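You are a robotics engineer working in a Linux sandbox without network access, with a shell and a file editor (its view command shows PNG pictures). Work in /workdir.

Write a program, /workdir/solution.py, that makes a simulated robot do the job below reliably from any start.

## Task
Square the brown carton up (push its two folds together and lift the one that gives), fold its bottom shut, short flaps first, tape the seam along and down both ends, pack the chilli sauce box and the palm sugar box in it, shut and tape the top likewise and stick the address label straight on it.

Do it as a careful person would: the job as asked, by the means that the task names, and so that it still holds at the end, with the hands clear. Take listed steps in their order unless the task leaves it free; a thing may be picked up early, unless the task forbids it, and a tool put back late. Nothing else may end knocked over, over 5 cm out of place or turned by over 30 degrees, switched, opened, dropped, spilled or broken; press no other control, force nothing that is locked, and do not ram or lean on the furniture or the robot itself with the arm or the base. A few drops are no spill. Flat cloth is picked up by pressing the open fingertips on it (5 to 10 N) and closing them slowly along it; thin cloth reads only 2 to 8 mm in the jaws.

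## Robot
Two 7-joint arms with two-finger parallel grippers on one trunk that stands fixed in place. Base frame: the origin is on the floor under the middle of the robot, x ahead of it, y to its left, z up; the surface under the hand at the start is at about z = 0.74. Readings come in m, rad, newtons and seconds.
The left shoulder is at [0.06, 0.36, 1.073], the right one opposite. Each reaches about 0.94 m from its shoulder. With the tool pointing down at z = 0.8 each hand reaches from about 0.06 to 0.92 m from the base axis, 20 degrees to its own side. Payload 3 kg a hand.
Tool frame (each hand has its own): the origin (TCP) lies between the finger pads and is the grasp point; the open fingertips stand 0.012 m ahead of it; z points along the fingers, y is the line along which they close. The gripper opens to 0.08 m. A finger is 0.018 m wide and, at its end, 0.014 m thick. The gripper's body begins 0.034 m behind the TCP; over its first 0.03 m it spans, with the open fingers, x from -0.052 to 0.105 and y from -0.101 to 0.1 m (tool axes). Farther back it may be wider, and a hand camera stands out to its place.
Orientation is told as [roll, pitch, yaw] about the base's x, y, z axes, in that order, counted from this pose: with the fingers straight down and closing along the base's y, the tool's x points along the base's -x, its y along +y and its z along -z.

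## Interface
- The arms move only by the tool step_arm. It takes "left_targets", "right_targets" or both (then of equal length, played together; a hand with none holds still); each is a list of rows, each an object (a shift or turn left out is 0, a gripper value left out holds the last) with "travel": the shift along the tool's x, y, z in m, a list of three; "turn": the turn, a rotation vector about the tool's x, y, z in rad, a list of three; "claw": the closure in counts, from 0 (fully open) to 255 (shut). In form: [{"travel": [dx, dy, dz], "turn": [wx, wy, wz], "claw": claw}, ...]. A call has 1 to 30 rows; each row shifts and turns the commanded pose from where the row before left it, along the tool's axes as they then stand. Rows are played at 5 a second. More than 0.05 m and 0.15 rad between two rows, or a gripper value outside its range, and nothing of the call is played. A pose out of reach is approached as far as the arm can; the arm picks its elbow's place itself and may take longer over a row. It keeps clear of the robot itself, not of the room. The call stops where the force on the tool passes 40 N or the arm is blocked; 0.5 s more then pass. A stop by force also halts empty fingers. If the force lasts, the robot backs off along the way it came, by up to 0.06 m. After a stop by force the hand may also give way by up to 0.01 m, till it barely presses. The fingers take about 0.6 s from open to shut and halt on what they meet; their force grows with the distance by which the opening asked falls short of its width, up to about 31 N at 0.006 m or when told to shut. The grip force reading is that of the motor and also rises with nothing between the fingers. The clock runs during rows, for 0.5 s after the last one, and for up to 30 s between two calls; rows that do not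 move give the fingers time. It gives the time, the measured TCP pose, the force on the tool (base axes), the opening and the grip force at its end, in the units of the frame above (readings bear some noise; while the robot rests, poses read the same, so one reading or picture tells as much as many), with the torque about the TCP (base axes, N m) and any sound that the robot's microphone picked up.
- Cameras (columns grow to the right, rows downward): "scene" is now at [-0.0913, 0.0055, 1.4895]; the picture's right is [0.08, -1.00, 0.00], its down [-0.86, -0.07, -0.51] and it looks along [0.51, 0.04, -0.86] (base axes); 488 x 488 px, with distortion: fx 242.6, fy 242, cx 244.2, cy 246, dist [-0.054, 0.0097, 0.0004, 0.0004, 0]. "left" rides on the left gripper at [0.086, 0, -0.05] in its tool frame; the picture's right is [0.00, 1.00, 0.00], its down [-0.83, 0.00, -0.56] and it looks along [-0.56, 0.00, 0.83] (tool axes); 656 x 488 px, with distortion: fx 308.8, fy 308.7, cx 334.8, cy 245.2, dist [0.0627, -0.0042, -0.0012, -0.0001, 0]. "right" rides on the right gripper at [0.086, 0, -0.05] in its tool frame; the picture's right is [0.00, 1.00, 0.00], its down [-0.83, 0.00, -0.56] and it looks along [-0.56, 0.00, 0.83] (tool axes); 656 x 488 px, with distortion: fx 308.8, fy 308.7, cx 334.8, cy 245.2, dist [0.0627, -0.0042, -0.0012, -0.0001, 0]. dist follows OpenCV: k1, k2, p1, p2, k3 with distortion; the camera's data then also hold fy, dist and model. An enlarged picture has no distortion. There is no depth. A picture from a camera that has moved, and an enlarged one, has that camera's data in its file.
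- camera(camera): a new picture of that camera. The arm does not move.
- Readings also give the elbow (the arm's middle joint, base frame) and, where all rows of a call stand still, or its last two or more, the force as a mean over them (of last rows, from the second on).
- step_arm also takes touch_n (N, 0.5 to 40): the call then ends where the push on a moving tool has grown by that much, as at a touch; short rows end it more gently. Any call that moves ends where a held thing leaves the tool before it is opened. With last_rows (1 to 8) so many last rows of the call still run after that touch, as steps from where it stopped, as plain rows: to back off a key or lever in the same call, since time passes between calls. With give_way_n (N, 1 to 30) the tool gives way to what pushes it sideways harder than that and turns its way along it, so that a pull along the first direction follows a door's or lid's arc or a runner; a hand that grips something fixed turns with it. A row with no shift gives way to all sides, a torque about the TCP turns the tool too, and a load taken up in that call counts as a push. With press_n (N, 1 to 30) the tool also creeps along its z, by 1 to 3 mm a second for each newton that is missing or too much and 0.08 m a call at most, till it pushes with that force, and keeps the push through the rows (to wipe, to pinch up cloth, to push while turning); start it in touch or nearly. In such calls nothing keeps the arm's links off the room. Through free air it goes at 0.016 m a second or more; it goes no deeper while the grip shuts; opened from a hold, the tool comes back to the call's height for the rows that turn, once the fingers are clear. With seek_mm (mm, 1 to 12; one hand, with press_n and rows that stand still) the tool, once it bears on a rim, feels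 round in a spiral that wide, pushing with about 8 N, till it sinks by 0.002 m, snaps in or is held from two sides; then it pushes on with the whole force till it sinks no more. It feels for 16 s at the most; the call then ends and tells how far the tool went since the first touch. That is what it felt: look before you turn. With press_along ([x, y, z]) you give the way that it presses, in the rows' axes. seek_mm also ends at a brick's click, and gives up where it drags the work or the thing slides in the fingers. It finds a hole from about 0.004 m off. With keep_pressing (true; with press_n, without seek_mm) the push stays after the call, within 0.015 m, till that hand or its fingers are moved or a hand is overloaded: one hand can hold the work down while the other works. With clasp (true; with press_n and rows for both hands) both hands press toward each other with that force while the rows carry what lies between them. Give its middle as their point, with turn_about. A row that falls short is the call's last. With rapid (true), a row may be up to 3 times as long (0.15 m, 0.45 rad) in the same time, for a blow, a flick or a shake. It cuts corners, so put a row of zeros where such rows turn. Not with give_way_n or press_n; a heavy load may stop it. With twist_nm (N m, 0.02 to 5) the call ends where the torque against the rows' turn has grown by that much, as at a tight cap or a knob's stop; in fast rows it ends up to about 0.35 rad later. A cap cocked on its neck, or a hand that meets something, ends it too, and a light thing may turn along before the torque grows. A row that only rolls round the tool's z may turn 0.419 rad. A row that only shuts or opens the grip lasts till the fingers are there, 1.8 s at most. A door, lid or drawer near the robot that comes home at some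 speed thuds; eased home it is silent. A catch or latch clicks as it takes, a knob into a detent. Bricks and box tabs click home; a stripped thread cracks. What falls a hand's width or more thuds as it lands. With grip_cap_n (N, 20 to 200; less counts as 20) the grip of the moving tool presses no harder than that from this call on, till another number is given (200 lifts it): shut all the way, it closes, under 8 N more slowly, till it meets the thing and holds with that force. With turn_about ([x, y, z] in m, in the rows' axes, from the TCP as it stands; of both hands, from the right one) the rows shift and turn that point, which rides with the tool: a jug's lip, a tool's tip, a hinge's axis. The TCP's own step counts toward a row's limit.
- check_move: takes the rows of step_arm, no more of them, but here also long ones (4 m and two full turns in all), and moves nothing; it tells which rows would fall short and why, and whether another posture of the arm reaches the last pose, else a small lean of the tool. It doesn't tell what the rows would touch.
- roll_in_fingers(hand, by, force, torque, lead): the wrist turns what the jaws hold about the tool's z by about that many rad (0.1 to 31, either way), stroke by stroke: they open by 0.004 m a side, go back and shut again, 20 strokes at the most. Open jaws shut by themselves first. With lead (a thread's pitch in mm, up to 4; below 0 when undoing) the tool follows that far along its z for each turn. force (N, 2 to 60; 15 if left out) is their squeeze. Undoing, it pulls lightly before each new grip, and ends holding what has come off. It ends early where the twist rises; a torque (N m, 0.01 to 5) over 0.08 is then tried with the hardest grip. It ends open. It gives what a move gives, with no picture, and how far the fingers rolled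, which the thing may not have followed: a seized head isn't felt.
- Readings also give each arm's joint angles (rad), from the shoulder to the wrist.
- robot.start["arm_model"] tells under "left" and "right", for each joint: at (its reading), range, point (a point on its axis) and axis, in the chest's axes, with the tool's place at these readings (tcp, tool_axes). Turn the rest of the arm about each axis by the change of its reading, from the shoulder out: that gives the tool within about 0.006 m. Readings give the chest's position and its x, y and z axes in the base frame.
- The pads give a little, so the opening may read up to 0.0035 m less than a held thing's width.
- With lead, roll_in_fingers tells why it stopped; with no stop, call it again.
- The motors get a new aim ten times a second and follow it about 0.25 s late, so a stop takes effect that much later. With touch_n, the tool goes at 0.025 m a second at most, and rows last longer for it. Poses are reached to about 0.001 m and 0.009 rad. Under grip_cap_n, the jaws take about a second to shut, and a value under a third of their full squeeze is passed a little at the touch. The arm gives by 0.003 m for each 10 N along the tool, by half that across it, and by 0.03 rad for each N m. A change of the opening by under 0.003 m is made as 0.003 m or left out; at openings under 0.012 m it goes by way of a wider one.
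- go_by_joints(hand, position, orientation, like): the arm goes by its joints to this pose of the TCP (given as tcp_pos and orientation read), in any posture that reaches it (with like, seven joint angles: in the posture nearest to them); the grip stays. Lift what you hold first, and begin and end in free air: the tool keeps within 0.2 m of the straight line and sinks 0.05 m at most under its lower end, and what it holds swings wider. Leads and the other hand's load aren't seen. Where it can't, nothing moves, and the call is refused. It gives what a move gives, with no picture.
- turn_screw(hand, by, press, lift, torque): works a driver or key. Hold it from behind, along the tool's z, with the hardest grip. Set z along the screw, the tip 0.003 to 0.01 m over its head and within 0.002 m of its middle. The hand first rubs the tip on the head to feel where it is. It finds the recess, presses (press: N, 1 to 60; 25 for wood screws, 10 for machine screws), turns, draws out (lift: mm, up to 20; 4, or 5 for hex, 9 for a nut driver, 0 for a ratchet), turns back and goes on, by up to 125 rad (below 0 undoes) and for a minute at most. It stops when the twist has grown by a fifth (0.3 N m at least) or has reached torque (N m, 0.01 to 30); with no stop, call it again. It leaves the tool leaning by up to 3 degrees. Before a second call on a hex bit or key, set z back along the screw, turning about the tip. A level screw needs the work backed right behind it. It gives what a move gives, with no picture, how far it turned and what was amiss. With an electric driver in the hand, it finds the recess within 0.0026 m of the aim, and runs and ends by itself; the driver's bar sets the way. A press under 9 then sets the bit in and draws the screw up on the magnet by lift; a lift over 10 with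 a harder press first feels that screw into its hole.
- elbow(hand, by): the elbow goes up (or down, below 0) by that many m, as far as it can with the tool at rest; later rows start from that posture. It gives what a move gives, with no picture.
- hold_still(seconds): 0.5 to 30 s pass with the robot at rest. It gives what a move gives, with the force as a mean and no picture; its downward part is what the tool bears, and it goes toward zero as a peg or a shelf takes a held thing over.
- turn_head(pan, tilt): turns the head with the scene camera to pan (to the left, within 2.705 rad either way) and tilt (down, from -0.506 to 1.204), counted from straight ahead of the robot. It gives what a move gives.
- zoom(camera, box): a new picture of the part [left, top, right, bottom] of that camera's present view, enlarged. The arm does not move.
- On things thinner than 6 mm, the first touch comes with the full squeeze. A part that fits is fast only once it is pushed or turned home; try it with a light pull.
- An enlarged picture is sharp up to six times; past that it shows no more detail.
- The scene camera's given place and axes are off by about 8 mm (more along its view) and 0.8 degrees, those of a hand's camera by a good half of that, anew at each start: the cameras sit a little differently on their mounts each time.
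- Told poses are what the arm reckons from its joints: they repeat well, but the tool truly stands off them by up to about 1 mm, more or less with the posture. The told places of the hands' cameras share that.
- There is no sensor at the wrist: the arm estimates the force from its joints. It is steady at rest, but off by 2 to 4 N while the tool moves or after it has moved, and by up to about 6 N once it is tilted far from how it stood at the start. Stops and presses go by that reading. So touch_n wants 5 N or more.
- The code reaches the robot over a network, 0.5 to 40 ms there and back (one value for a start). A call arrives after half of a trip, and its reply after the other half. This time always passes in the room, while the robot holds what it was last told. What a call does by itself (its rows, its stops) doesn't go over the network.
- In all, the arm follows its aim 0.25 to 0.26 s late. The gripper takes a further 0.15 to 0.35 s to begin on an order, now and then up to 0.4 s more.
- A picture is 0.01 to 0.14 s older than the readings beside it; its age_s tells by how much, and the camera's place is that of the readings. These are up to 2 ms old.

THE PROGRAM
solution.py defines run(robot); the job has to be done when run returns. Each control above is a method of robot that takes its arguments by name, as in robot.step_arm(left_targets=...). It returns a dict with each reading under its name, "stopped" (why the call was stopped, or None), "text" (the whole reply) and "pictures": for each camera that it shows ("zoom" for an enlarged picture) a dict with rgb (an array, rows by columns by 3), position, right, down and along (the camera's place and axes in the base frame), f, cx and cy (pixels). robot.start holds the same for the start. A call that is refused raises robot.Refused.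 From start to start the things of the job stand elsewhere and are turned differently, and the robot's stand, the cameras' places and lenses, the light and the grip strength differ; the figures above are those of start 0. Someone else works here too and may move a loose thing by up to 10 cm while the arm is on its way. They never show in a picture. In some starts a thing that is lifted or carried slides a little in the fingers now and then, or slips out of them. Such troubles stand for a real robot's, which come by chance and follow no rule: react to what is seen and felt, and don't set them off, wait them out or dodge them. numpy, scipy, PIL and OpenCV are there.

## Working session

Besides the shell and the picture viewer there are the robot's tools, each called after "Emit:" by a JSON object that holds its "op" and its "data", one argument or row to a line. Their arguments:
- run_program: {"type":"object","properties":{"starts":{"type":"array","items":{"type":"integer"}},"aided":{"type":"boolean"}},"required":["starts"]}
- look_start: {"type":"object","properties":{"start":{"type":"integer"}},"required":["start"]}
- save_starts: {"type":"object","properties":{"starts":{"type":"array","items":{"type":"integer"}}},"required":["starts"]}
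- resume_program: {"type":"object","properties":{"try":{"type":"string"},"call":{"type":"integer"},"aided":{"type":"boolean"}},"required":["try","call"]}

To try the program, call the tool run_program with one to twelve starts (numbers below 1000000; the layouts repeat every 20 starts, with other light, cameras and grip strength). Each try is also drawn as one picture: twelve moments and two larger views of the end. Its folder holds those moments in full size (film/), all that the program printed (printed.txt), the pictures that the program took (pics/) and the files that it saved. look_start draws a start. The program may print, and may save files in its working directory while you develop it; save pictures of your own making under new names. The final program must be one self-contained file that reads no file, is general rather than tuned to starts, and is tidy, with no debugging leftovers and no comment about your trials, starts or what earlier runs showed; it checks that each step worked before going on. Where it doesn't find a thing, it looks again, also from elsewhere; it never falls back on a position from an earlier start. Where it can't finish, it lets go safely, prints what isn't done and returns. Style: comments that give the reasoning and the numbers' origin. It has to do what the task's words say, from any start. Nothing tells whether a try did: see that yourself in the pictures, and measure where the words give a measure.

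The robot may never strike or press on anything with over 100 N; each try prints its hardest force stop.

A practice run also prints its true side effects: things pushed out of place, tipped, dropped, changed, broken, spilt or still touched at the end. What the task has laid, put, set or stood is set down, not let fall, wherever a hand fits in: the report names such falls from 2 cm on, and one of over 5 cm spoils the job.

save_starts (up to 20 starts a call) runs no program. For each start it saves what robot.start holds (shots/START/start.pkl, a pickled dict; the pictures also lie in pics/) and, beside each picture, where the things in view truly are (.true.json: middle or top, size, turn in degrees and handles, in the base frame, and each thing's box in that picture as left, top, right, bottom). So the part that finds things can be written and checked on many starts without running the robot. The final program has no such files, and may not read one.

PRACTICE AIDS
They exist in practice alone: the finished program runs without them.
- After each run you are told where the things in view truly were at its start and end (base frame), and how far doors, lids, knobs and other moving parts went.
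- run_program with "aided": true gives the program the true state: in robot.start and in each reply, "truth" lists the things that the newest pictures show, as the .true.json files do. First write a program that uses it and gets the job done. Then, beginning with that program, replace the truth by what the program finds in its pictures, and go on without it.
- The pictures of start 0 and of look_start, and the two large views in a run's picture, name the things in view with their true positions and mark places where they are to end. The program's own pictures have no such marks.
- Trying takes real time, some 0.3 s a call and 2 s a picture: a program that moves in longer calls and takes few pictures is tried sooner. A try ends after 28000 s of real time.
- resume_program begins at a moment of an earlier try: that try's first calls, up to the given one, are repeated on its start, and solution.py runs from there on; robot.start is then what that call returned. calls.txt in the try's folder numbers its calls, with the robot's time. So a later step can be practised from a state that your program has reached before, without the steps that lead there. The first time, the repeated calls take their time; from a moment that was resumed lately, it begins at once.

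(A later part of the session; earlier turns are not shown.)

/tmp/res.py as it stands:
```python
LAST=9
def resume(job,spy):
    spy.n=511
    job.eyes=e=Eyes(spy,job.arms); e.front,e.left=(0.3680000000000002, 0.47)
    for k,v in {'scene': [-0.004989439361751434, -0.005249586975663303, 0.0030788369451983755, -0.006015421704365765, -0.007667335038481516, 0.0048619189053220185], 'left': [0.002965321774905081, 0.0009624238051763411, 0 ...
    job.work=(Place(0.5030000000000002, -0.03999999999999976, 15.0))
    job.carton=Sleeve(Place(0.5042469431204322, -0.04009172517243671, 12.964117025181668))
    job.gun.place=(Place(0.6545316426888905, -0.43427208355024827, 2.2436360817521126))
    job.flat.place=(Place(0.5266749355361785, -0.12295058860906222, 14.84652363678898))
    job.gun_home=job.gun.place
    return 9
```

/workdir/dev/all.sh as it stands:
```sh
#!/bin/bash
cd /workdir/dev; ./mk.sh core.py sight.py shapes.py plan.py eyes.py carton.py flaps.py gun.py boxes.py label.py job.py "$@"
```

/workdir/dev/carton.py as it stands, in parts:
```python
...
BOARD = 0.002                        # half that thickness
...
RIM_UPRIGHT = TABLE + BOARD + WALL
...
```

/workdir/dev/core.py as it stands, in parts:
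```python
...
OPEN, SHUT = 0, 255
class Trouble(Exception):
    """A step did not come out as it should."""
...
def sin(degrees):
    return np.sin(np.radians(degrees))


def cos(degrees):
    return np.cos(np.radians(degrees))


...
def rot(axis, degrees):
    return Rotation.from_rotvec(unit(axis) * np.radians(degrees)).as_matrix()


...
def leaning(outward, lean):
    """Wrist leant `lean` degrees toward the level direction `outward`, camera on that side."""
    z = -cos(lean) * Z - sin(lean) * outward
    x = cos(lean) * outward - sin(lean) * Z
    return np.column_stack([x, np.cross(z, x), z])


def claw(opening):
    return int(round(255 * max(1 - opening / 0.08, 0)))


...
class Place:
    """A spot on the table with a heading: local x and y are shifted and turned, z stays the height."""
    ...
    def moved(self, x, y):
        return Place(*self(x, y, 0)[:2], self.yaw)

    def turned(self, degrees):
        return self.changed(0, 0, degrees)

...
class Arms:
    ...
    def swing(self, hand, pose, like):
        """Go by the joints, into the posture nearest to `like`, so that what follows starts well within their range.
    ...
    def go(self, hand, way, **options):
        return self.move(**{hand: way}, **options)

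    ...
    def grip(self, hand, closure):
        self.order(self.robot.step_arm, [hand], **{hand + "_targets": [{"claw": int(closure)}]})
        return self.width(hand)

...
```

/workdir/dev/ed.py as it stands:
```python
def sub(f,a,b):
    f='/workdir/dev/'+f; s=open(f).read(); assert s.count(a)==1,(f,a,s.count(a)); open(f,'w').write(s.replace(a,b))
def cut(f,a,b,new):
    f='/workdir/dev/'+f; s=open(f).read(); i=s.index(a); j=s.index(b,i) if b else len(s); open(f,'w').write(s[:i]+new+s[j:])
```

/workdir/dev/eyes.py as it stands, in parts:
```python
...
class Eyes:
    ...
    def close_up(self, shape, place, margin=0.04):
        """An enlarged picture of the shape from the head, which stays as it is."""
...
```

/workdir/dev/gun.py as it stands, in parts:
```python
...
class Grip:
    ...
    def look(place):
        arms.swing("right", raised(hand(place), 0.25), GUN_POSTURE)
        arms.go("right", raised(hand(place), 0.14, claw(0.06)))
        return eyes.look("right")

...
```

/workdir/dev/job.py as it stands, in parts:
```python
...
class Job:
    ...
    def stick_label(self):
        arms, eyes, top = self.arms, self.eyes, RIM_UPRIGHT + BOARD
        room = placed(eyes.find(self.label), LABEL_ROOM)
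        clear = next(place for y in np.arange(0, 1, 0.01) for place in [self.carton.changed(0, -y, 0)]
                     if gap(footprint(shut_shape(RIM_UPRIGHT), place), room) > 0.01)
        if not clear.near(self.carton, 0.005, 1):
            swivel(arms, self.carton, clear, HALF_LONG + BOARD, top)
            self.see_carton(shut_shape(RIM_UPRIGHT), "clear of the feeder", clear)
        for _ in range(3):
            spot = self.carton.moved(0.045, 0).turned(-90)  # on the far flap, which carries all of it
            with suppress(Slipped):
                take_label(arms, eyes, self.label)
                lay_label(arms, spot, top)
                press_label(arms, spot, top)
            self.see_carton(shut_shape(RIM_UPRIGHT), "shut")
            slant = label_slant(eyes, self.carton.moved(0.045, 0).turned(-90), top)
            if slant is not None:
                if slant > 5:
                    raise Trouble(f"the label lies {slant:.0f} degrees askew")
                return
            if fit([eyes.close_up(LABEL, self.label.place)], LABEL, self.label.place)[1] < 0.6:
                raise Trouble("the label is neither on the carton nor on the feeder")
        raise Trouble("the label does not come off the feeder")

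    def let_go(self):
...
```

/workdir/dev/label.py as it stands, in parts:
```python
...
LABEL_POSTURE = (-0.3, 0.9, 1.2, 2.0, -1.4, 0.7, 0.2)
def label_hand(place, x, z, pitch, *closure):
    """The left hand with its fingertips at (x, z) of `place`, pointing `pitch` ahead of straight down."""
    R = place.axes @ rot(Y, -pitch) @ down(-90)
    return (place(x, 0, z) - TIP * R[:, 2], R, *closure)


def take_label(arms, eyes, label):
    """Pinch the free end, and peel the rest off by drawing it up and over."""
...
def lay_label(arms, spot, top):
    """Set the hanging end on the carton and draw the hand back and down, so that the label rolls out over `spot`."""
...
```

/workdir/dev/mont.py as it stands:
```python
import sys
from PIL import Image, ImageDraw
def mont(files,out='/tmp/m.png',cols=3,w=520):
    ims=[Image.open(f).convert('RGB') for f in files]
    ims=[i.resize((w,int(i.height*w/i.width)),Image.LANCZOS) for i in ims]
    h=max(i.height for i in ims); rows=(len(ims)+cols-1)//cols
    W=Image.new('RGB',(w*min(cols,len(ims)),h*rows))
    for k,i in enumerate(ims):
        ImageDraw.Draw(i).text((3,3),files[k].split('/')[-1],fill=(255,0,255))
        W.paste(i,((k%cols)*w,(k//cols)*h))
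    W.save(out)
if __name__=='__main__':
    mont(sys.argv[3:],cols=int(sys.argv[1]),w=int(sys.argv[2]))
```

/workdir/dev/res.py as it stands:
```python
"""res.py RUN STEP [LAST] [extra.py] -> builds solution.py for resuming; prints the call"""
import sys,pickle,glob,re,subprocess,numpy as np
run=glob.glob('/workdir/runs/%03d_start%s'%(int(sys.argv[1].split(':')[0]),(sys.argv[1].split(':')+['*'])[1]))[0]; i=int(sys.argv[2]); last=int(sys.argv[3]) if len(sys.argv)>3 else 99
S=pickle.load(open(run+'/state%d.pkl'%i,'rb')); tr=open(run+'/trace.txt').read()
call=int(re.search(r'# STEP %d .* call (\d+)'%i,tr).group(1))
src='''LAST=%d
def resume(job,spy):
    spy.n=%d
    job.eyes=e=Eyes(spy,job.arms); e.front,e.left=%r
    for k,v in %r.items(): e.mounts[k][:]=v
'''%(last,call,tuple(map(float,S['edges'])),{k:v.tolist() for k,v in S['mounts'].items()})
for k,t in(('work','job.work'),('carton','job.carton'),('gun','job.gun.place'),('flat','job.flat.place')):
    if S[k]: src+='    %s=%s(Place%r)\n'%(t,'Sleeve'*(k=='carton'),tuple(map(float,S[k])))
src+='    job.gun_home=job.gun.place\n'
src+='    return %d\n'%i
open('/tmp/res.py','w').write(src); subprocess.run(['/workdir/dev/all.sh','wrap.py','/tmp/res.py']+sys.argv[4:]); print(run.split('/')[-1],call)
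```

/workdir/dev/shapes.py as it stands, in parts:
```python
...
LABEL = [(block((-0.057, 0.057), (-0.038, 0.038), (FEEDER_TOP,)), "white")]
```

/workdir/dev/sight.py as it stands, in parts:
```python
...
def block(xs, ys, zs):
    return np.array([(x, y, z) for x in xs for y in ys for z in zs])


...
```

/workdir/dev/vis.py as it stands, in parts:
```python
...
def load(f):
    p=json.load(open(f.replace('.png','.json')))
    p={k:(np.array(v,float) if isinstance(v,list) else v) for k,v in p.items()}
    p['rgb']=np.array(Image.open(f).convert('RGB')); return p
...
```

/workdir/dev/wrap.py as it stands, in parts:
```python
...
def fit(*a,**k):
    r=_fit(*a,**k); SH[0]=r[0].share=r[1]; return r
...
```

Emit:
{"op": "resume_program", "data": {
  "try": "113_start607",
  "call": 521,
  "aided": true
}}

```text
start 607: the program ran to its end; ended at 956 s after 13 calls; force stops 0; side effects: none; picture: runs/116_start607/film.png
truly, at the start (base frame, m): brown carton middle [0.541, -0.046, 0.742], turned -89.0 degrees; chilli sauce box middle [0.477, 0.157, 0.775], turned -4.0 degrees; brown carton inside top [0.496, -0.046, 0.828], turned -89.0 degrees; palm sugar box middle [0.494, 0.284, 0.765], turned 49.0 degrees; address label middle [0.669, 0.27, 0.815], turned -125.0 degrees; brown carton front top flap middle [0.634, -0.044, 0.742], turned to 0.0 degrees (shut 90.0, open 0.0); brown carton back top flap middle [0.637, -0.214, 0.752], turned to 0.0 degrees (shut 90.0, open 0.0); brown carton left top flap middle [0.63, -0.009, 0.749], turned to 0.0 degrees (shut 90.0, open 0.0); brown carton back wall middle [0.543, -0.216, 0.752], turned to 178.0 degrees (shut 90.0, open 0.0); brown carton left wall middle [0.54, -0.011, 0.749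], turned to 2.0 degrees (shut 90.0, open 0.0); label feeder middle [0.691, 0.255, 0.777], turned -125.0 degrees; brown carton left bottom flap middle [0.45, -0.012, 0.749], turned to 0.0 degrees (shut 90.0, open 0.0); brown carton front bottom flap middle [0.447, -0.047, 0.742], turned to 0.0 degrees (shut 90.0, open 0.0); leaflet middle [0.917, -0.047, 0.873], turned -90.0 degrees; brown carton back bottom flap middle [0.449, -0.217, 0.752], turned to 0.0 degrees (shut 90.0, open 0.0)
truly, at the end (base frame, m): brown carton middle [0.586, -0.018, 0.792], turned -77.0 degrees; address label middle [0.548, -0.028, 0.845], turned -167.0 degrees; brown carton left top flap middle [0.485, 0.037, 0.839], turned to 89.8 degrees (shut 90.0, open 0.0); brown carton front top flap middle [0.544, -0.027, 0.843], turned to 90.1 degrees (shut 90.0, open 0.0); brown carton left wall middle [0.474, 0.079, 0.792], turned to 88.6 degrees (shut 90.0, open 0.0); brown carton back top flap middle [0.46, -0.051, 0.843], turned to 90.1 degrees (shut 90.0, open 0.0); brown carton right top flap middle [0.519, -0.116, 0.839], turned to 89.8 degrees (shut 90.0, open 0.0); brown carton back wall middle [0.418, -0.061, 0.792], turned to 91.4 degrees (shut 90.0, open 0.0); brown carton right wall middle [0.53, -0.158, 0.792], turned to 88.6 degrees (shut 90.0, open 0.0); label feeder middle [0.691, 0.255, 0.777], turned -125.0 degrees; leaflet middle [0.917, -0.047, 0.873], turned -90.0 degrees; red tape gun middle [0.653, -0.433, 0.769], turned 3.0 degrees
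truly, parts that move: brown carton front top flap turns from 90 (shut) to 0 (open) degrees: 0 at the start, 0 to 90.1 on the way, 90.1 at the end; brown carton back top flap turns from 90 (shut) to 0 (open) degrees: 0 at the start, 0 to 90.1 on the way, 90.1 at the end; brown carton left top flap turns from 90 (shut) to 0 (open) degrees: 0 at the start, 0 to 89.8 on the way, 89.8 at the end; brown carton back wall turns from 90 (shut) to 0 (open) degrees: 178 at the start, 91.4 to 178 on the way, 91.4 at the end; brown carton left wall turns from 90 (shut) to 0 (open) degrees: 2 at the start, 2 to 88.6 on the way, 88.6 at the end; brown carton left bottom flap turns from 90 (shut) to 0 (open) degrees: 0 at the start, 0 to 0 on the way, 0 at the end; brown carton front bottom flap turns from 90 (shut) to 0 (open) degrees: 0 at the start, 0 to 0 on the way, 0 at the end; brown carton back bottom flap turns from 90 (shut) to 0 (open) degrees: 0 at the start, 0 to 0 on the way, 0 at the end
done t=956 calls 524 real 22
```

```bash
cd /workdir && rm -f /tmp/m.png; python3 dev/mont.py 4 400 $(ls runs/116_start607/pics/*zoom.png | tail -4) $(ls runs/116_start607/pics/*left.png | tail -4) runs/113_start607/film/11_988s.png $(ls runs/113_start607/pics/*zoom.png | tail -4)
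```

```text
(no output)
```

View /tmp/m.png

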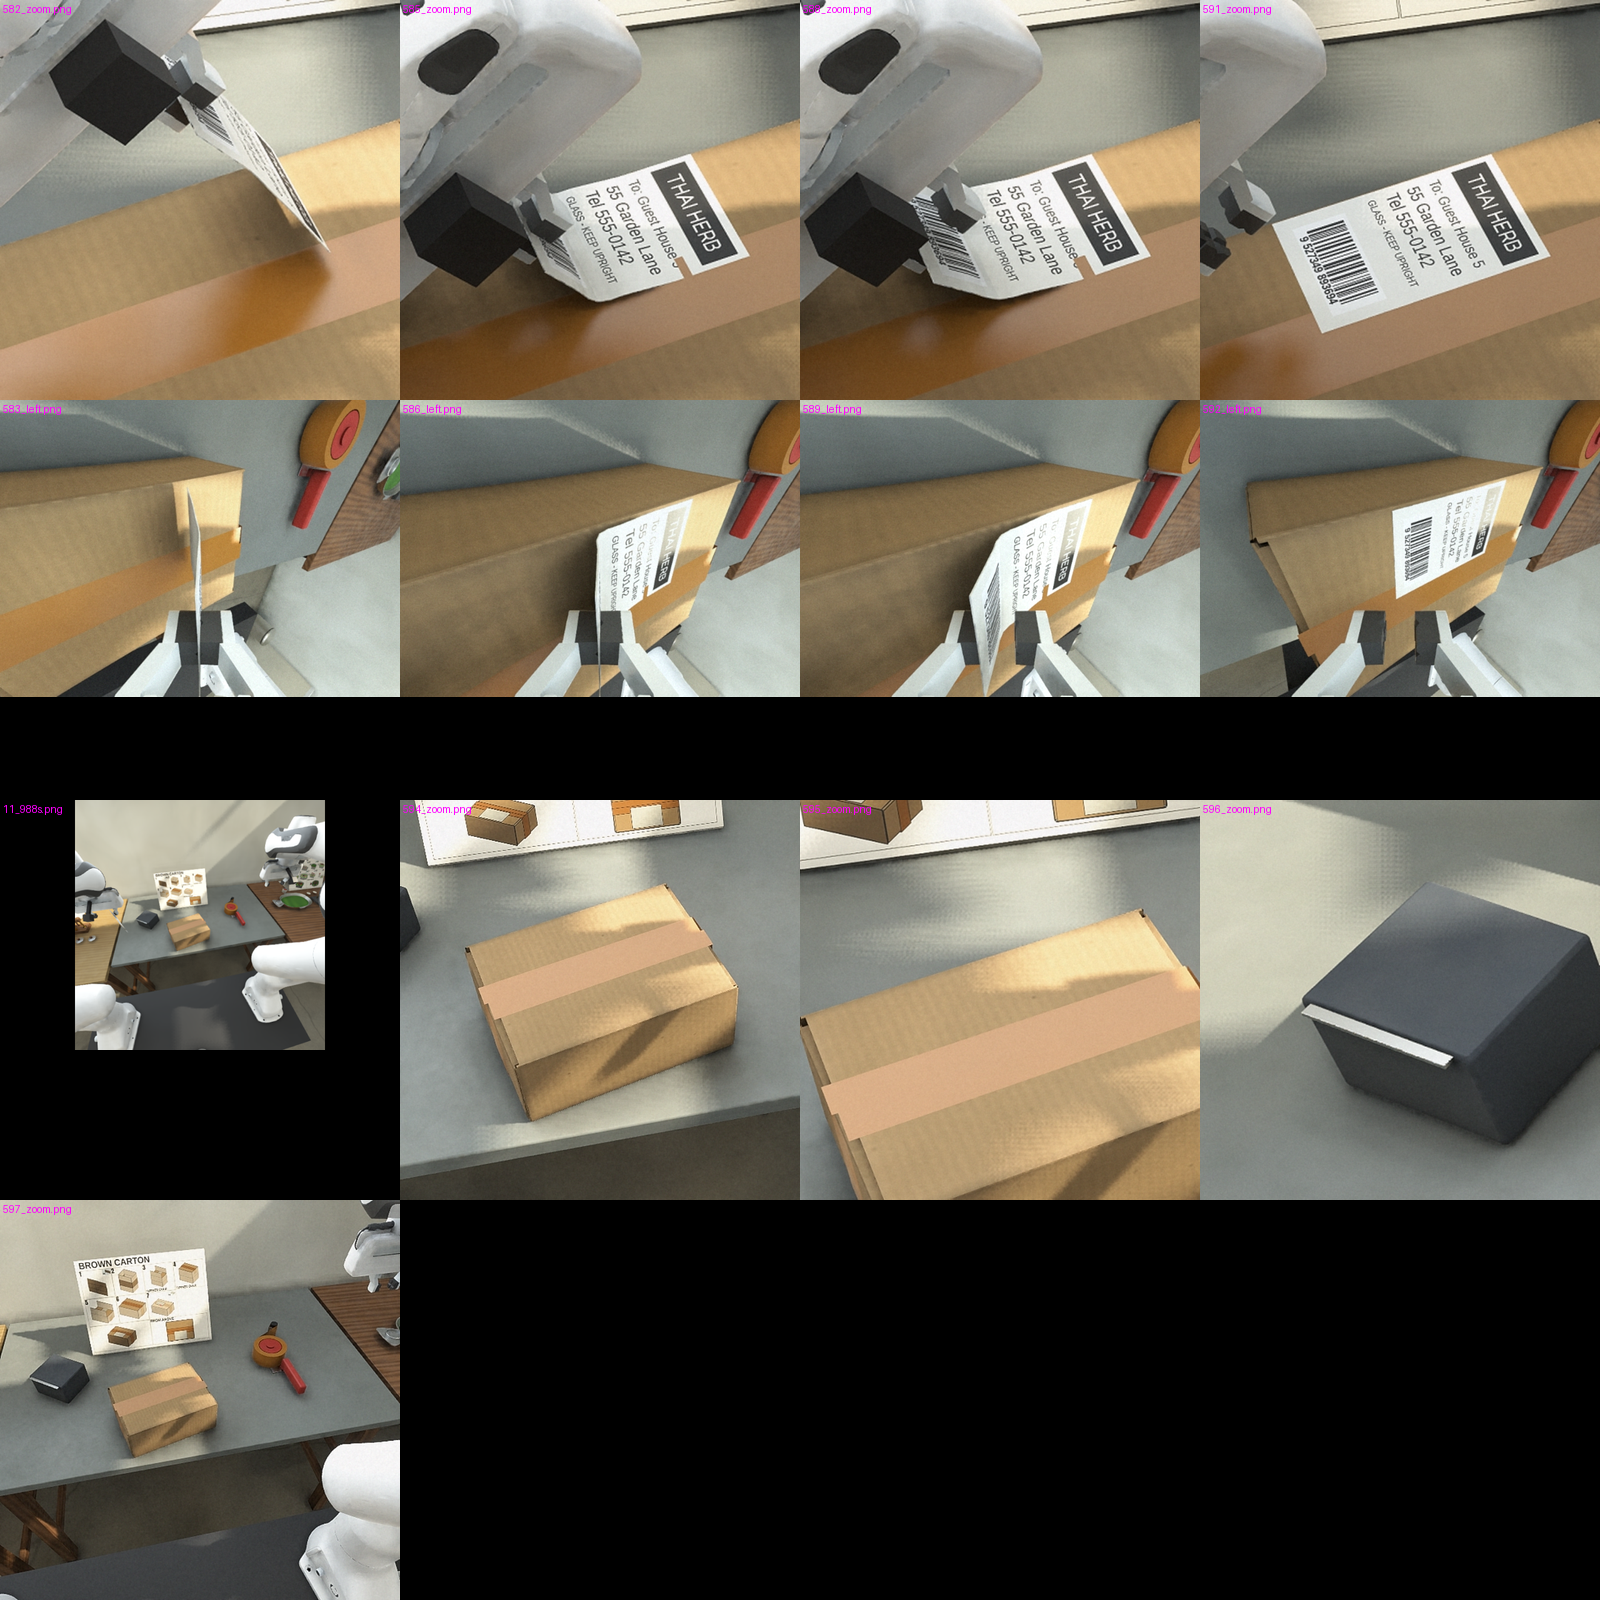

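```bash
cd /workdir/dev && python3 - <<'EOF'
from ed import *
sub('job.py','''            with suppress(Slipped):
                take_label(arms, eyes, self.label)
                lay_label(arms, spot, top)
''','''            with suppress(Slipped):
                if fit([eyes.close_up(LABEL, self.label.place)], LABEL, self.label.place)[1] > 0.6:
                    take_label(arms, eyes, self.label)
                else:  # neither on the feeder nor on the carton, it clings to a finger
                    arms.grip("left", SHUT)
                    arms.swing("left", label_hand(spot, -0.12, 1.05, 20), LABEL_POSTURE)
                lay_label(arms, spot, top)
''')
sub('job.py','''            if fit([eyes.close_up(LABEL, self.label.place)], LABEL, self.label.place)[1] < 0.6:
                raise Trouble("the label is neither on the carton nor on the feeder")
        raise Trouble("the label does not come off the feeder")
''','''        raise Trouble("the label does not come onto the carton")
''')
EOF
cat > /tmp/x1.py <<'EOF'
def extra(job,spy):
    eyes=job.eyes; job.label.place=Place(0.6702, 0.2692, -35.6); eyes.look('left')
    f=eyes.find; eyes.find=lambda t,*a,**k: t.place
    EY.append(eyes)
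EY=[]
_pl=press_label
def press_label(arms,spot,top):
    EY[0].close_up([(block((-0.07,0.07),(-0.04,0.04),(top,top+0.06)),None)],spot,0.01); _pl(arms,spot,top)
EOF
python3 res.py 113:607 9 99 /tmp/x1.py
```

```text
1800 /workdir/solution.py
113_start607 511
```

Emit:
{"op": "resume_program", "data": {
  "try": "113_start607",
  "call": 543,
  "aided": true
}}

```text
start 607: the program ran to its end; ended at 1042 s after 28 calls; force stops 0; side effects: none; picture: runs/117_start607/film.png
truly, at the start (base frame, m): brown carton middle [0.541, -0.046, 0.742], turned -89.0 degrees; chilli sauce box middle [0.477, 0.157, 0.775], turned -4.0 degrees; brown carton inside top [0.496, -0.046, 0.828], turned -89.0 degrees; palm sugar box middle [0.494, 0.284, 0.765], turned 49.0 degrees; address label middle [0.669, 0.27, 0.815], turned -125.0 degrees; brown carton front top flap middle [0.634, -0.044, 0.742], turned to 0.0 degrees (shut 90.0, open 0.0); brown carton back top flap middle [0.637, -0.214, 0.752], turned to 0.0 degrees (shut 90.0, open 0.0); brown carton left top flap middle [0.63, -0.009, 0.749], turned to 0.0 degrees (shut 90.0, open 0.0); brown carton back wall middle [0.543, -0.216, 0.752], turned to 178.0 degrees (shut 90.0, open 0.0); brown carton left wall middle [0.54, -0.011, 0.749], turned to 2.0 degrees (shut 90.0, open 0.0); label feeder middle [0.691, 0.255, 0.777], turned -125.0 degrees; brown carton left bottom flap middle [0.45, -0.012, 0.749], turned to 0.0 degrees (shut 90.0, open 0.0); brown carton front bottom flap middle [0.447, -0.047, 0.742], turned to 0.0 degrees (shut 90.0, open 0.0); leaflet middle [0.917, -0.047, 0.873], turned -90.0 degrees; brown carton back bottom flap middle [0.449, -0.217, 0.752], turned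 to 0.0 degrees (shut 90.0, open 0.0)
truly, at the end (base frame, m): brown carton middle [0.586, -0.017, 0.792], turned -77.0 degrees; address label middle [0.549, -0.028, 0.845], turned -167.0 degrees; brown carton left top flap middle [0.485, 0.038, 0.839], turned to 89.7 degrees (shut 90.0, open 0.0); brown carton left wall middle [0.474, 0.079, 0.792], turned to 88.6 degrees (shut 90.0, open 0.0); label feeder middle [0.691, 0.255, 0.777], turned -125.0 degrees; red tape gun middle [0.653, -0.433, 0.769], turned 3.0 degrees
truly, parts that move: brown carton front top flap turns from 90 (shut) to 0 (open) degrees: 0 at the start, 0 to 90.1 on the way, 90 at the end; brown carton back top flap turns from 90 (shut) to 0 (open) degrees: 0 at the start, 0 to 90.1 on the way, 90 at the end; brown carton left top flap turns from 90 (shut) to 0 (open) degrees: 0 at the start, 0 to 89.8 on the way, 89.7 at the end; brown carton back wall turns from 90 (shut) to 0 (open) degrees: 178 at the start, 91.4 to 178 on the way, 91.4 at the end; brown carton left wall turns from 90 (shut) to 0 (open) degrees: 2 at the start, 2 to 88.6 on the way, 88.6 at the end; brown carton left bottom flap turns from 90 (shut) to 0 (open) degrees: 0 at the start, 0 to 0 on the way, 0 at the end; brown carton front bottom flap turns from 90 (shut) to 0 (open) degrees: 0 at the start, 0 to 0 on the way, 0 at the end; brown carton back bottom flap turns from 90 (shut) to 0 (open) degrees: 0 at the start, 0 to 0 on the way, 0 at the end
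label slant 0.4219738258141206
done t=1042 calls 539 real 50
```

```bash
cd /workdir && cat runs/117_start607/trace.txt | cut -c1-110 | head -14; rm -f /tmp/m.png; python3 dev/mont.py 3 400 $(ls runs/117_start607/pics/*left.png | tail -2) $(ls runs/117_start607/pics/*zoom.png | tail -4)
```

```text
512 990 turn  __init__:669 
513 camera  __init__:670 scene
514 camera  :0 left
# STEP 9 stick the label on call 514
515 zoom  :0 scene
516 992 step  :0 l[0.42 0.33 1.11] F[-0. -0. -3.] w0.0000 q[ 0.  -0.6  0.   2.6  0.   1.2  0.1] 
517 996 go_b  :0 l[0.52  0.091 1.062] F[-1. -1. -1.] w0.0000 q[-1.   1.3  1.8  2.2 -1.2  1.3 -1.7] 
518 998 step  lay_label:1446 l[ 0.547 -0.026  0.944] F[-2. -0. -1.] w0.0000 q[-0.8  1.4  1.5  2.1 -1.5  0.8 -1
519 1003 step  lay_label:1447 l[0.539 0.006 0.872] F[-2. -0.  1.] w0.0000 q[-0.8  1.4  1.3  2.2 -1.6  0.7 -1.6
520 1004 step  lay_label:1449 l[0.539 0.006 0.872] F[-2. -0.  1.] w0.0140 q[-0.8  1.4  1.3  2.2 -1.6  0.7 -1.6
521 1007 step  lay_label:1450 l[0.528 0.055 0.894] F[ 1. -2. -0.] w0.0140 q[-1.   1.4  1.4  2.3 -1.5  0.7 -1.6
522 zoom  press_label:1798 scene
523 1010 step press_label withdraw:265 l[0.474 0.192 1.12 ] F[-1. -1. -1.] w0.0140 q[-1.5  1.4  2.   2.5 -1.  
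524 1015 go_b press_label withdraw:268 l[0.42 0.33 1.11] F[ 0. -1. -1.] w0.0140 q[ 0.  -0.6  0.   2.6  0.   1.
```

View /tmp/m.png

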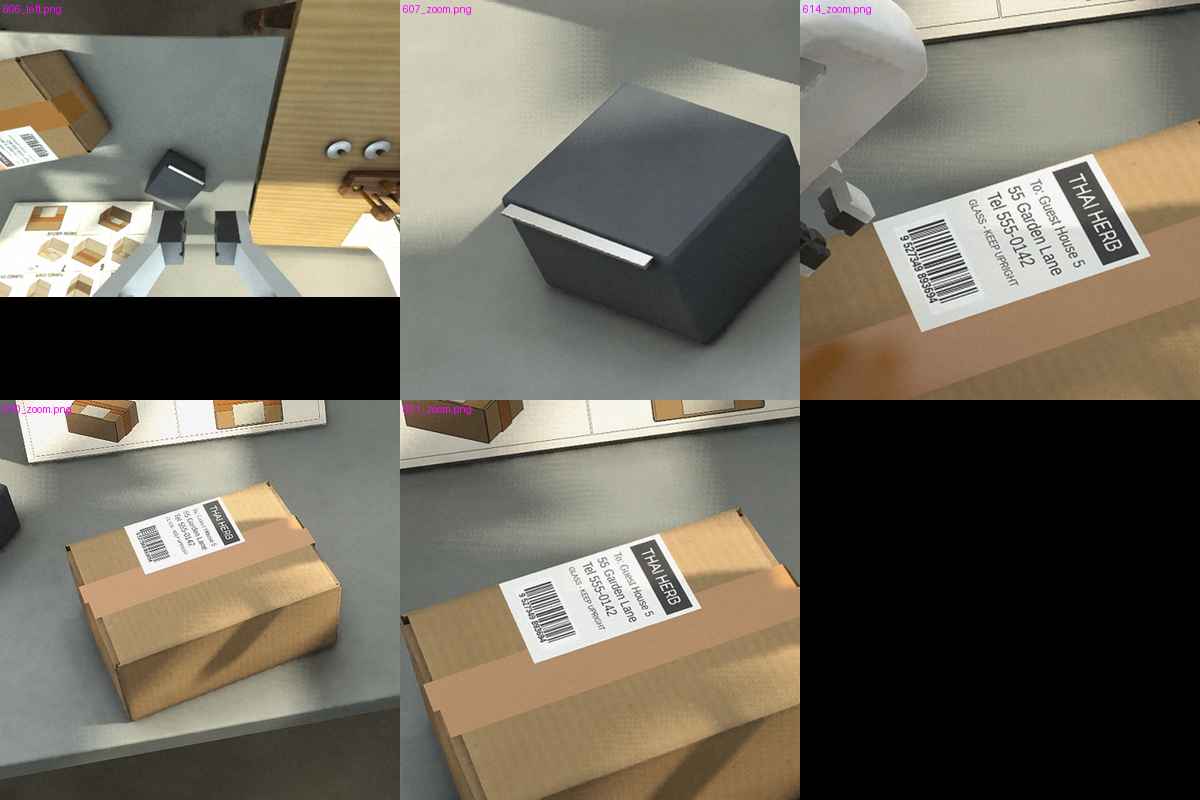

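```bash
cd /workdir/dev && cat > labset.py <<'EOF'
import sys,glob,pickle,numpy as np,re
for run in sorted(glob.glob('/workdir/runs/1[01]*')):
    try: T=pickle.load(open(run+'/truth.pkl','rb'))
    except: continue
    ks=[k for k in T if 'label_slant' in T[k][0]]
    if not ks: continue
    t=T[ks[-1]][1]; L=t.get('address label'); C=t.get('brown carton')
    if not(L and C): continue
    a=np.radians((C['yaw']+90-15+90)%180-90+15); d=np.array(L['centre'])-C['centre']
    along=-(-np.sin(a)*d[0]+np.cos(a)*d[1])
    print(run[14:], 'tip %.4f z %.4f'%(along+0.057,L['centre'][2]),end=' | ')
EOF
python3 labset.py
cat > /tmp/x1.py <<'EOF'
def extra(job,spy): EY.append(job.eyes)
EY=[]; _ll=lay_label; N=[0]
def lay_label(arms,spot,top):
    N[0]+=1
    def snap(): EY[0].close_up([(block((-0.07,0.07),(-0.04,0.04),(top,top+0.06)),None)],spot,0.01); EY[0].look('left')
    if N[0]==1:
        arms.go("left", [label_hand(spot, -0.05, 1.0, 20), label_hand(spot, 0.002, top + 0.11, 35)], step=0.02)
        arms.grip("left", claw(0.014)); snap()
    else:
        snap(); _ll(arms,spot,top); snap()
EOF
python3 res.py 113:607 9 99 /tmp/x1.py
```

```text
104_start400 tip 0.0660 z 0.8450 | 104_start410 tip 0.0545 z 0.8450 | 104_start411 tip 0.0658 z 0.8450 | 104_start414 tip 0.0582 z 0.8450 | 104_start418 tip 0.0662 z 0.8450 | 104_start419 tip 0.0651 z 0.8450 | 104_start505 tip 0.0607 z 0.8450 | 104_start508 tip 0.0636 z 0.8450 | 104_start515 tip 0.0653 z 0.8450 | 104_start516 tip 0.0590 z 0.8460 | 112_start600 tip 0.0578 z 0.8450 | 112_start601 tip 0.0590 z 0.8450 | 112_start602 tip 0.0650 z 0.8450 | 112_start613 tip 0.0667 z 0.8450 | 112_start616 tip 0.0655 z 0.8450 | 113_start509 tip 0.0592 z 0.8460 | 113_start512 tip 0.0639 z 0.8450 | 113_start606 tip 0.0585 z 0.8450 | 113_start607 tip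 -0.3137 z 1.0610 | 113_start617 tip 0.0642 z 0.8450 | 113_start703 tip 0.0641 z 0.8450 | 113_start707 tip 0.0573 z 0.8450 | 113_start712 tip 0.0599 z 0.8450 | 113_start714 tip 0.0590 z 0.8450 | 113_start718 tip 0.0645 z 0.8450 | 113_start719 tip 0.0664 z 0.8460 | 114_start607 tip 0.0655 z 0.8450 | 115_start607 tip 0.0670 z 0.8450 | 117_start607 tip 0.0594 z 0.8450 | 1802 /workdir/solution.py
113_start607 511
```

Emit:
{"op": "resume_program", "data": {
  "try": "113_start607",
  "call": 511,
  "aided": true
}}

```text
start 607: the program ran to its end; ended at 1087 s after 90 calls; force stops 0; side effects: none; picture: runs/118_start607/film.png
truly, at the start (base frame, m): brown carton middle [0.541, -0.046, 0.742], turned -89.0 degrees; chilli sauce box middle [0.477, 0.157, 0.775], turned -4.0 degrees; brown carton inside top [0.496, -0.046, 0.828], turned -89.0 degrees; palm sugar box middle [0.494, 0.284, 0.765], turned 49.0 degrees; address label middle [0.669, 0.27, 0.815], turned -125.0 degrees; brown carton front top flap middle [0.634, -0.044, 0.742], turned to 0.0 degrees (shut 90.0, open 0.0); brown carton back top flap middle [0.637, -0.214, 0.752], turned to 0.0 degrees (shut 90.0, open 0.0); brown carton left top flap middle [0.63, -0.009, 0.749], turned to 0.0 degrees (shut 90.0, open 0.0); brown carton back wall middle [0.543, -0.216, 0.752], turned to 178.0 degrees (shut 90.0, open 0.0); brown carton left wall middle [0.54, -0.011, 0.749], turned to 2.0 degrees (shut 90.0, open 0.0); label feeder middle [0.691, 0.255, 0.777], turned -125.0 degrees; brown carton left bottom flap middle [0.45, -0.012, 0.749], turned to 0.0 degrees (shut 90.0, open 0.0); brown carton front bottom flap middle [0.447, -0.047, 0.742], turned to 0.0 degrees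 (shut 90.0, open 0.0); leaflet middle [0.917, -0.047, 0.873], turned -90.0 degrees; brown carton back bottom flap middle [0.449, -0.217, 0.752], turned to 0.0 degrees (shut 90.0, open 0.0)
truly, at the end (base frame, m): brown carton middle [0.586, -0.018, 0.792], turned -77.0 degrees; address label middle [0.554, -0.033, 0.845], turned -163.0 degrees; brown carton left top flap middle [0.485, 0.037, 0.839], turned to 89.7 degrees (shut 90.0, open 0.0); brown carton left wall middle [0.474, 0.079, 0.792], turned to 88.6 degrees (shut 90.0, open 0.0); label feeder middle [0.691, 0.255, 0.777], turned -125.0 degrees; red tape gun middle [0.653, -0.433, 0.769], turned 3.0 degrees
truly, parts that move: brown carton front top flap turns from 90 (shut) to 0 (open) degrees: 0 at the start, 0 to 90.1 on the way, 90 at the end; brown carton back top flap turns from 90 (shut) to 0 (open) degrees: 0 at the start, 0 to 90.1 on the way, 89.9 at the end; brown carton left top flap turns from 90 (shut) to 0 (open) degrees: 0 at the start, 0 to 89.8 on the way, 89.7 at the end; brown carton back wall turns from 90 (shut) to 0 (open) degrees: 178 at the start, 91.4 to 178 on the way, 91.4 at the end; brown carton left wall turns from 90 (shut) to 0 (open) degrees: 2 at the start, 2 to 88.6 on the way, 88.6 at the end; brown carton left bottom flap turns from 90 (shut) to 0 (open) degrees: 0 at the start, 0 to 89.7 on the way, 89.7 at the end; brown carton front bottom flap turns from 90 (shut) to 0 (open) degrees: 0 at the start, 0 to 0 on the way, 0 at the end; brown carton back bottom flap turns from 90 (shut) to 0 (open) degrees: 0 at the start, 0 to 0 on the way, 0 at the end
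label slant None
label slant None
label slant 3.495602279755545
done t=1087 calls 601 real 227
```

```bash
cd /workdir && grep -E "zoom|camera" runs/118_start607/trace.txt | cut -c1-50 | tr '\n' ';'; rm -f /tmp/m.png; python3 dev/mont.py 6 300 $(ls runs/118_start607/pics/*.png | tail -24)
```

```text
513 camera  __init__:670 scene;514 camera guesses pictures:699 scene;515 zoom find guesses:713 scene;516 zoom  :0 scene;518 camera approach look_down:691 left;527 zoom lay_label snap:1795 scene;528 camera lay_label snap:1795 left;544 zoom loc locate:768 scene;545 zoom  label_slant:1466 scene;546 zoom  :0 scene;549 zoom lay_label snap:1795 scene;550 camera lay_label snap:1795 left;555 zoom lay_label snap:1795 scene;556 camera lay_label snap:1795 left;572 zoom loc locate:768 scene;573 zoom  label_slant:1466 scene;574 zoom  :0 scene;577 zoom lay_label snap:1795 scene;578 camera lay_label snap:1795 left;583 zoom lay_label snap:1795 scene;584 camera lay_label snap:1795 left;600 zoom loc locate:768 scene;601 zoom  label_slant:1466 scene;
```

View /tmp/m.png

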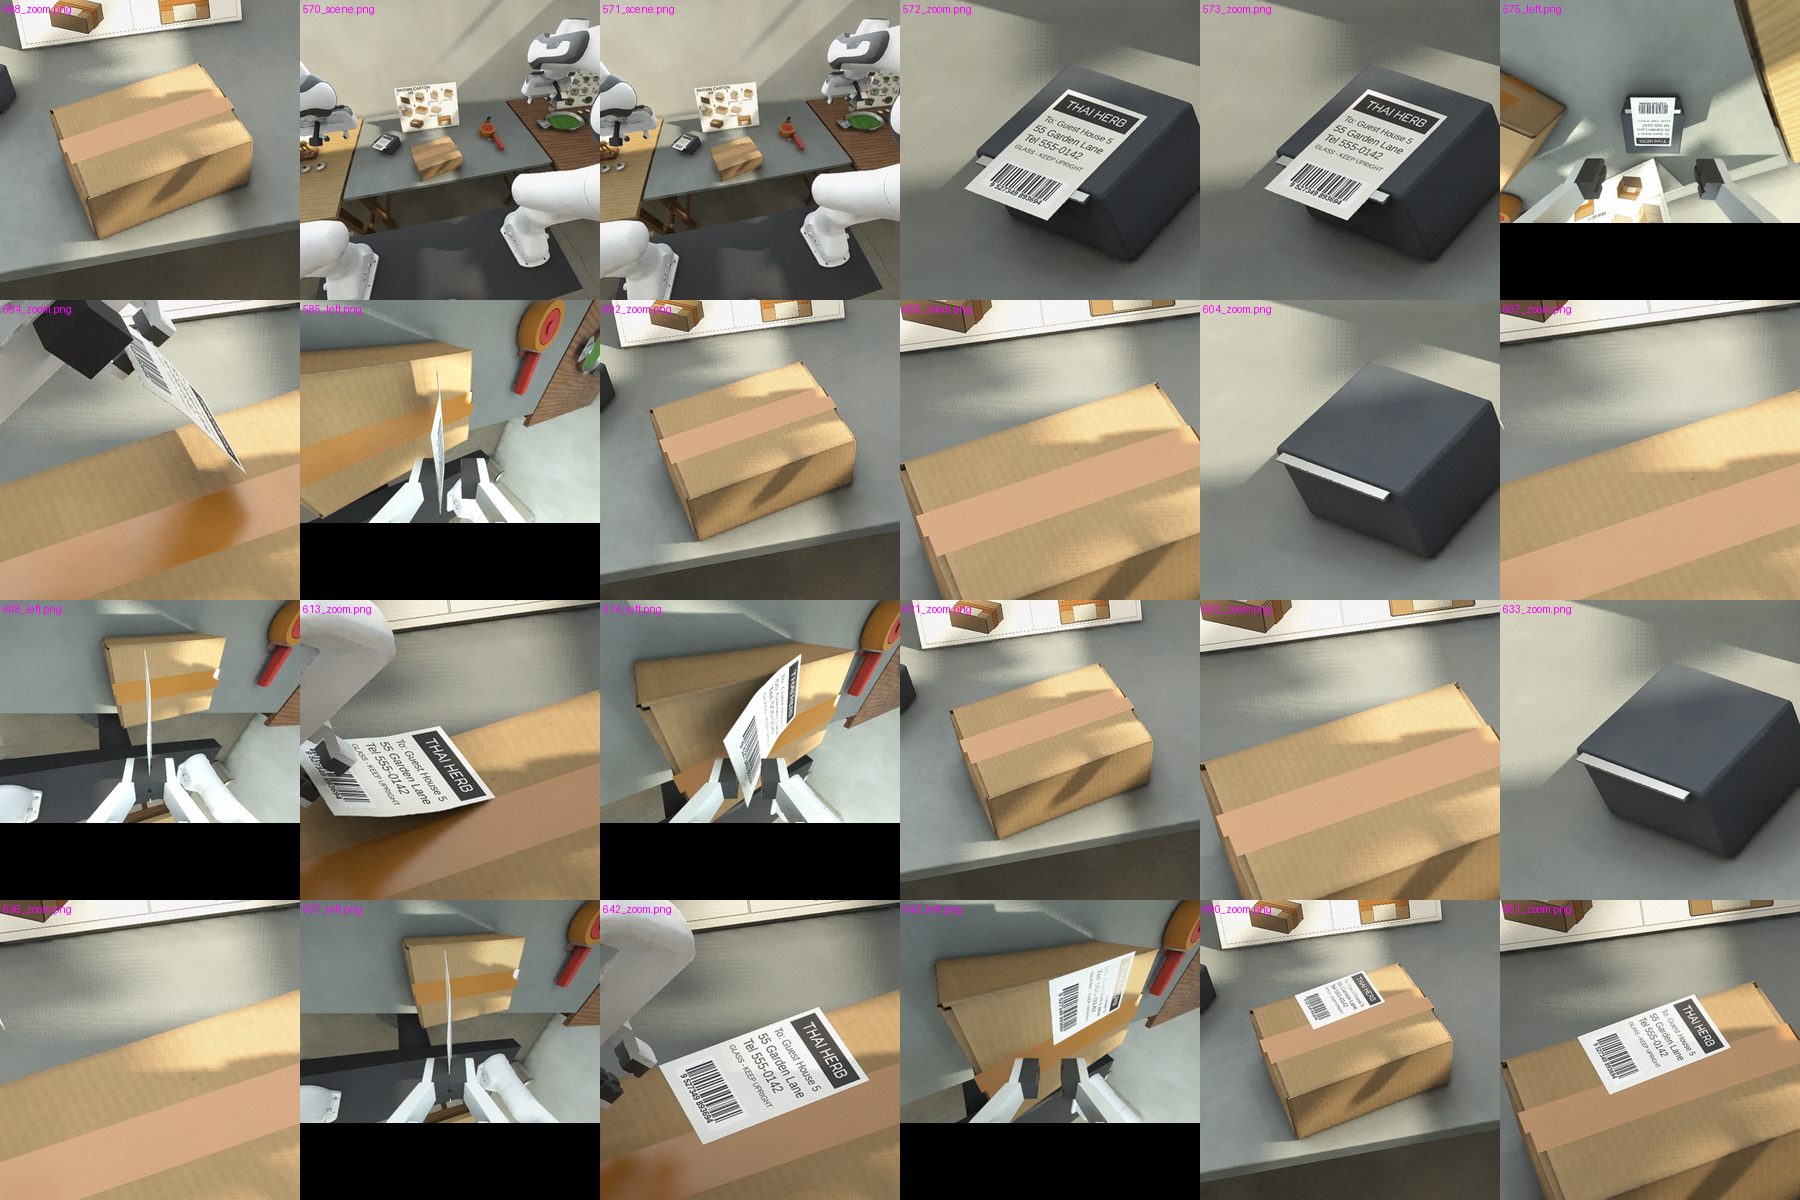

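```bash
cd /workdir/dev && cat > /tmp/x1.py <<'EOF'
def extra(job,spy):
    eyes=job.eyes; arms=job.arms; top=RIM_UPRIGHT+BOARD; spot=job.carton.moved(0.045, 0).turned(-90)
    def snap(): eyes.close_up([(block((-0.07,0.07),(-0.04,0.04),(top,top+0.06)),None)],spot,0.01); eyes.look('right')
    job.label.place=Place(0.6702, 0.2692, -35.6)
    take_label(arms,eyes,job.label)
    R=spot.axes@rot(Z,0)@leaning(X,20)
    arms.go("right",(spot(0.16,-0.02,top+0.07),spot.axes@leaning(X,15)))
    arms.go("left", [label_hand(spot, -0.05, 1.0, 20), label_hand(spot, 0.002, top + 0.11, 35)], step=0.02)
    if STRESS: arms.grip("left", claw(0.014)); arms.grip("left",SHUT)
    arms.go("left", [label_hand(spot, x, top + z, p) for x, z,p in ((0.002,0.09,35),(0.002, 0.076,35), (-0.012, 0.06,35), (-0.022, 0.04,35))], step=0.004); snap()
    for x,z,p in ((-0.024,0.025,35),(-0.024,0.018,33),(-0.024,0.011,30)):
        arms.go("left", [label_hand(spot, x, top + z, p)], step=0.004); snap()
    arms.grip("left", claw(0.014)); snap()
    arms.go("left", [label_hand(spot, -0.05, top + 0.025, 30), label_hand(spot, -0.08, top + 0.04, 30)], step=0.005); snap()
STRESS=1
EOF
python3 res.py 113:607 9 9 /tmp/x1.py
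```

```text
1807 /workdir/solution.py
113_start607 511
```

Emit:
{"op": "resume_program", "data": {
  "try": "113_start607",
  "call": 511,
  "aided": true
}}

```text
start 607: the program ran to its end; ended at 966 s after 32 calls; force stops 0; side effects: none; picture: runs/119_start607/film.png
truly, at the start (base frame, m): brown carton middle [0.541, -0.046, 0.742], turned -89.0 degrees; chilli sauce box middle [0.477, 0.157, 0.775], turned -4.0 degrees; brown carton inside top [0.496, -0.046, 0.828], turned -89.0 degrees; palm sugar box middle [0.494, 0.284, 0.765], turned 49.0 degrees; address label middle [0.669, 0.27, 0.815], turned -125.0 degrees; brown carton front top flap middle [0.634, -0.044, 0.742], turned to 0.0 degrees (shut 90.0, open 0.0); brown carton back top flap middle [0.637, -0.214, 0.752], turned to 0.0 degrees (shut 90.0, open 0.0); brown carton left top flap middle [0.63, -0.009, 0.749], turned to 0.0 degrees (shut 90.0, open 0.0); brown carton back wall middle [0.543, -0.216, 0.752], turned to 178.0 degrees (shut 90.0, open 0.0); brown carton left wall middle [0.54, -0.011, 0.749], turned to 2.0 degrees (shut 90.0, open 0.0); label feeder middle [0.691, 0.255, 0.777], turned -125.0 degrees; brown carton left bottom flap middle [0.45, -0.012, 0.749], turned to 0.0 degrees (shut 90.0, open 0.0); brown carton front bottom flap middle [0.447, -0.047, 0.742], turned to 0.0 degrees (shut 90.0, open 0.0); leaflet middle [0.917, -0.047, 0.873], turned -90.0 degrees; brown carton back bottom flap middle [0.449, -0.217, 0.752], turned to 0.0 degrees (shut 90.0, open 0.0)
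truly, at the end (base frame, m): brown carton middle [0.591, -0.022, 0.792], turned -77.0 degrees; address label middle [0.55, -0.051, 0.845], turned -170.0 degrees; brown carton left top flap middle [0.49, 0.032, 0.839], turned to 89.8 degrees (shut 90.0, open 0.0); brown carton front top flap middle [0.549, -0.033, 0.843], turned to 90.1 degrees (shut 90.0, open 0.0); brown carton right top flap middle [0.525, -0.121, 0.839], turned to 89.8 degrees (shut 90.0, open 0.0); brown carton left wall middle [0.479, 0.074, 0.792], turned to 88.6 degrees (shut 90.0, open 0.0); brown carton right wall middle [0.536, -0.163, 0.792], turned to 88.6 degrees (shut 90.0, open 0.0); brown carton back top flap middle [0.465, -0.057, 0.843], turned to 90.0 degrees (shut 90.0, open 0.0); brown carton back wall middle [0.423, -0.067, 0.792], turned to 91.4 degrees (shut 90.0, open 0.0); label feeder middle [0.691, 0.255, 0.777], turned -126.0 degrees; red tape gun middle [0.653, -0.433, 0.769], turned 3.0 degrees; leaflet middle [0.917, -0.047, 0.873], turned -90.0 degrees
truly, parts that move: brown carton front top flap turns from 90 (shut) to 0 (open) degrees: 0 at the start, 0 to 90.1 on the way, 90.1 at the end; brown carton back top flap turns from 90 (shut) to 0 (open) degrees: 0 at the start, 0 to 90.1 on the way, 90 at the end; brown carton left top flap turns from 90 (shut) to 0 (open) degrees: 0 at the start, 0 to 89.8 on the way, 89.8 at the end; brown carton back wall turns from 90 (shut) to 0 (open) degrees: 178 at the start, 91.4 to 178 on the way, 91.4 at the end; brown carton left wall turns from 90 (shut) to 0 (open) degrees: 2 at the start, 2 to 88.6 on the way, 88.6 at the end; brown carton left bottom flap turns from 90 (shut) to 0 (open) degrees: 0 at the start,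 0 to 0 on the way, 0 at the end; brown carton front bottom flap turns from 90 (shut) to 0 (open) degrees: 0 at the start, 0 to 0 on the way, 0 at the end; brown carton back bottom flap turns from 90 (shut) to 0 (open) degrees: 0 at the start, 0 to 90 on the way, 90 at the end
done t=966 calls 543 real 82
```

```bash
cd /workdir && R=$(ls -d runs/* | tail -1); grep step $R/trace.txt | tail -7 | cut -c1-100; rm -f /tmp/m.png; python3 dev/mont.py 6 300 $(ls $R/pics/*zoom.png | tail -6) $(ls $R/pics/*right.png | tail -6)
```

```text
525 953 step  :0 l[ 0.546 -0.025  0.965] F[-1.  1.  1.] w0.0000 q[-0.7  0.9  1.3  2.2 -0.9  0.4 -1.8
526 957 step  :0 l[ 0.542 -0.002  0.895] F[-2.  0.  2.] w0.0000 q[-0.6  0.9  1.1  2.2 -1.   0.3 -1.8
529 959 step  :0 l[0.541 0.001 0.884] F[-4.  3. 11.] w0.0000 q[-0.6  0.9  1.1  2.2 -1.   0.2 -1.8] 
532 960 step  :0 l[0.54  0.002 0.882] F[-6. 10. 23.] w0.0001 q[-0.6  0.9  1.1  2.2 -1.   0.2 -1.8] 
535 961 step  :0 l[0.54  0.001 0.872] F[-8.  6. 12.] w0.0024 q[-0.6  0.9  1.1  2.2 -1.   0.3 -1.7] 
538 962 step  :0 l[ 0.54  -0.     0.875] F[-2.  1.  1.] w0.0141 q[-0.6  0.9  1.   2.2 -1.   0.3 -1.7
541 966 step  :0 l[0.528 0.054 0.896] F[-2.  0. -0.] w0.0141 q[-0.8  0.8  1.2  2.3 -1.   0.3 -1.8] 
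```

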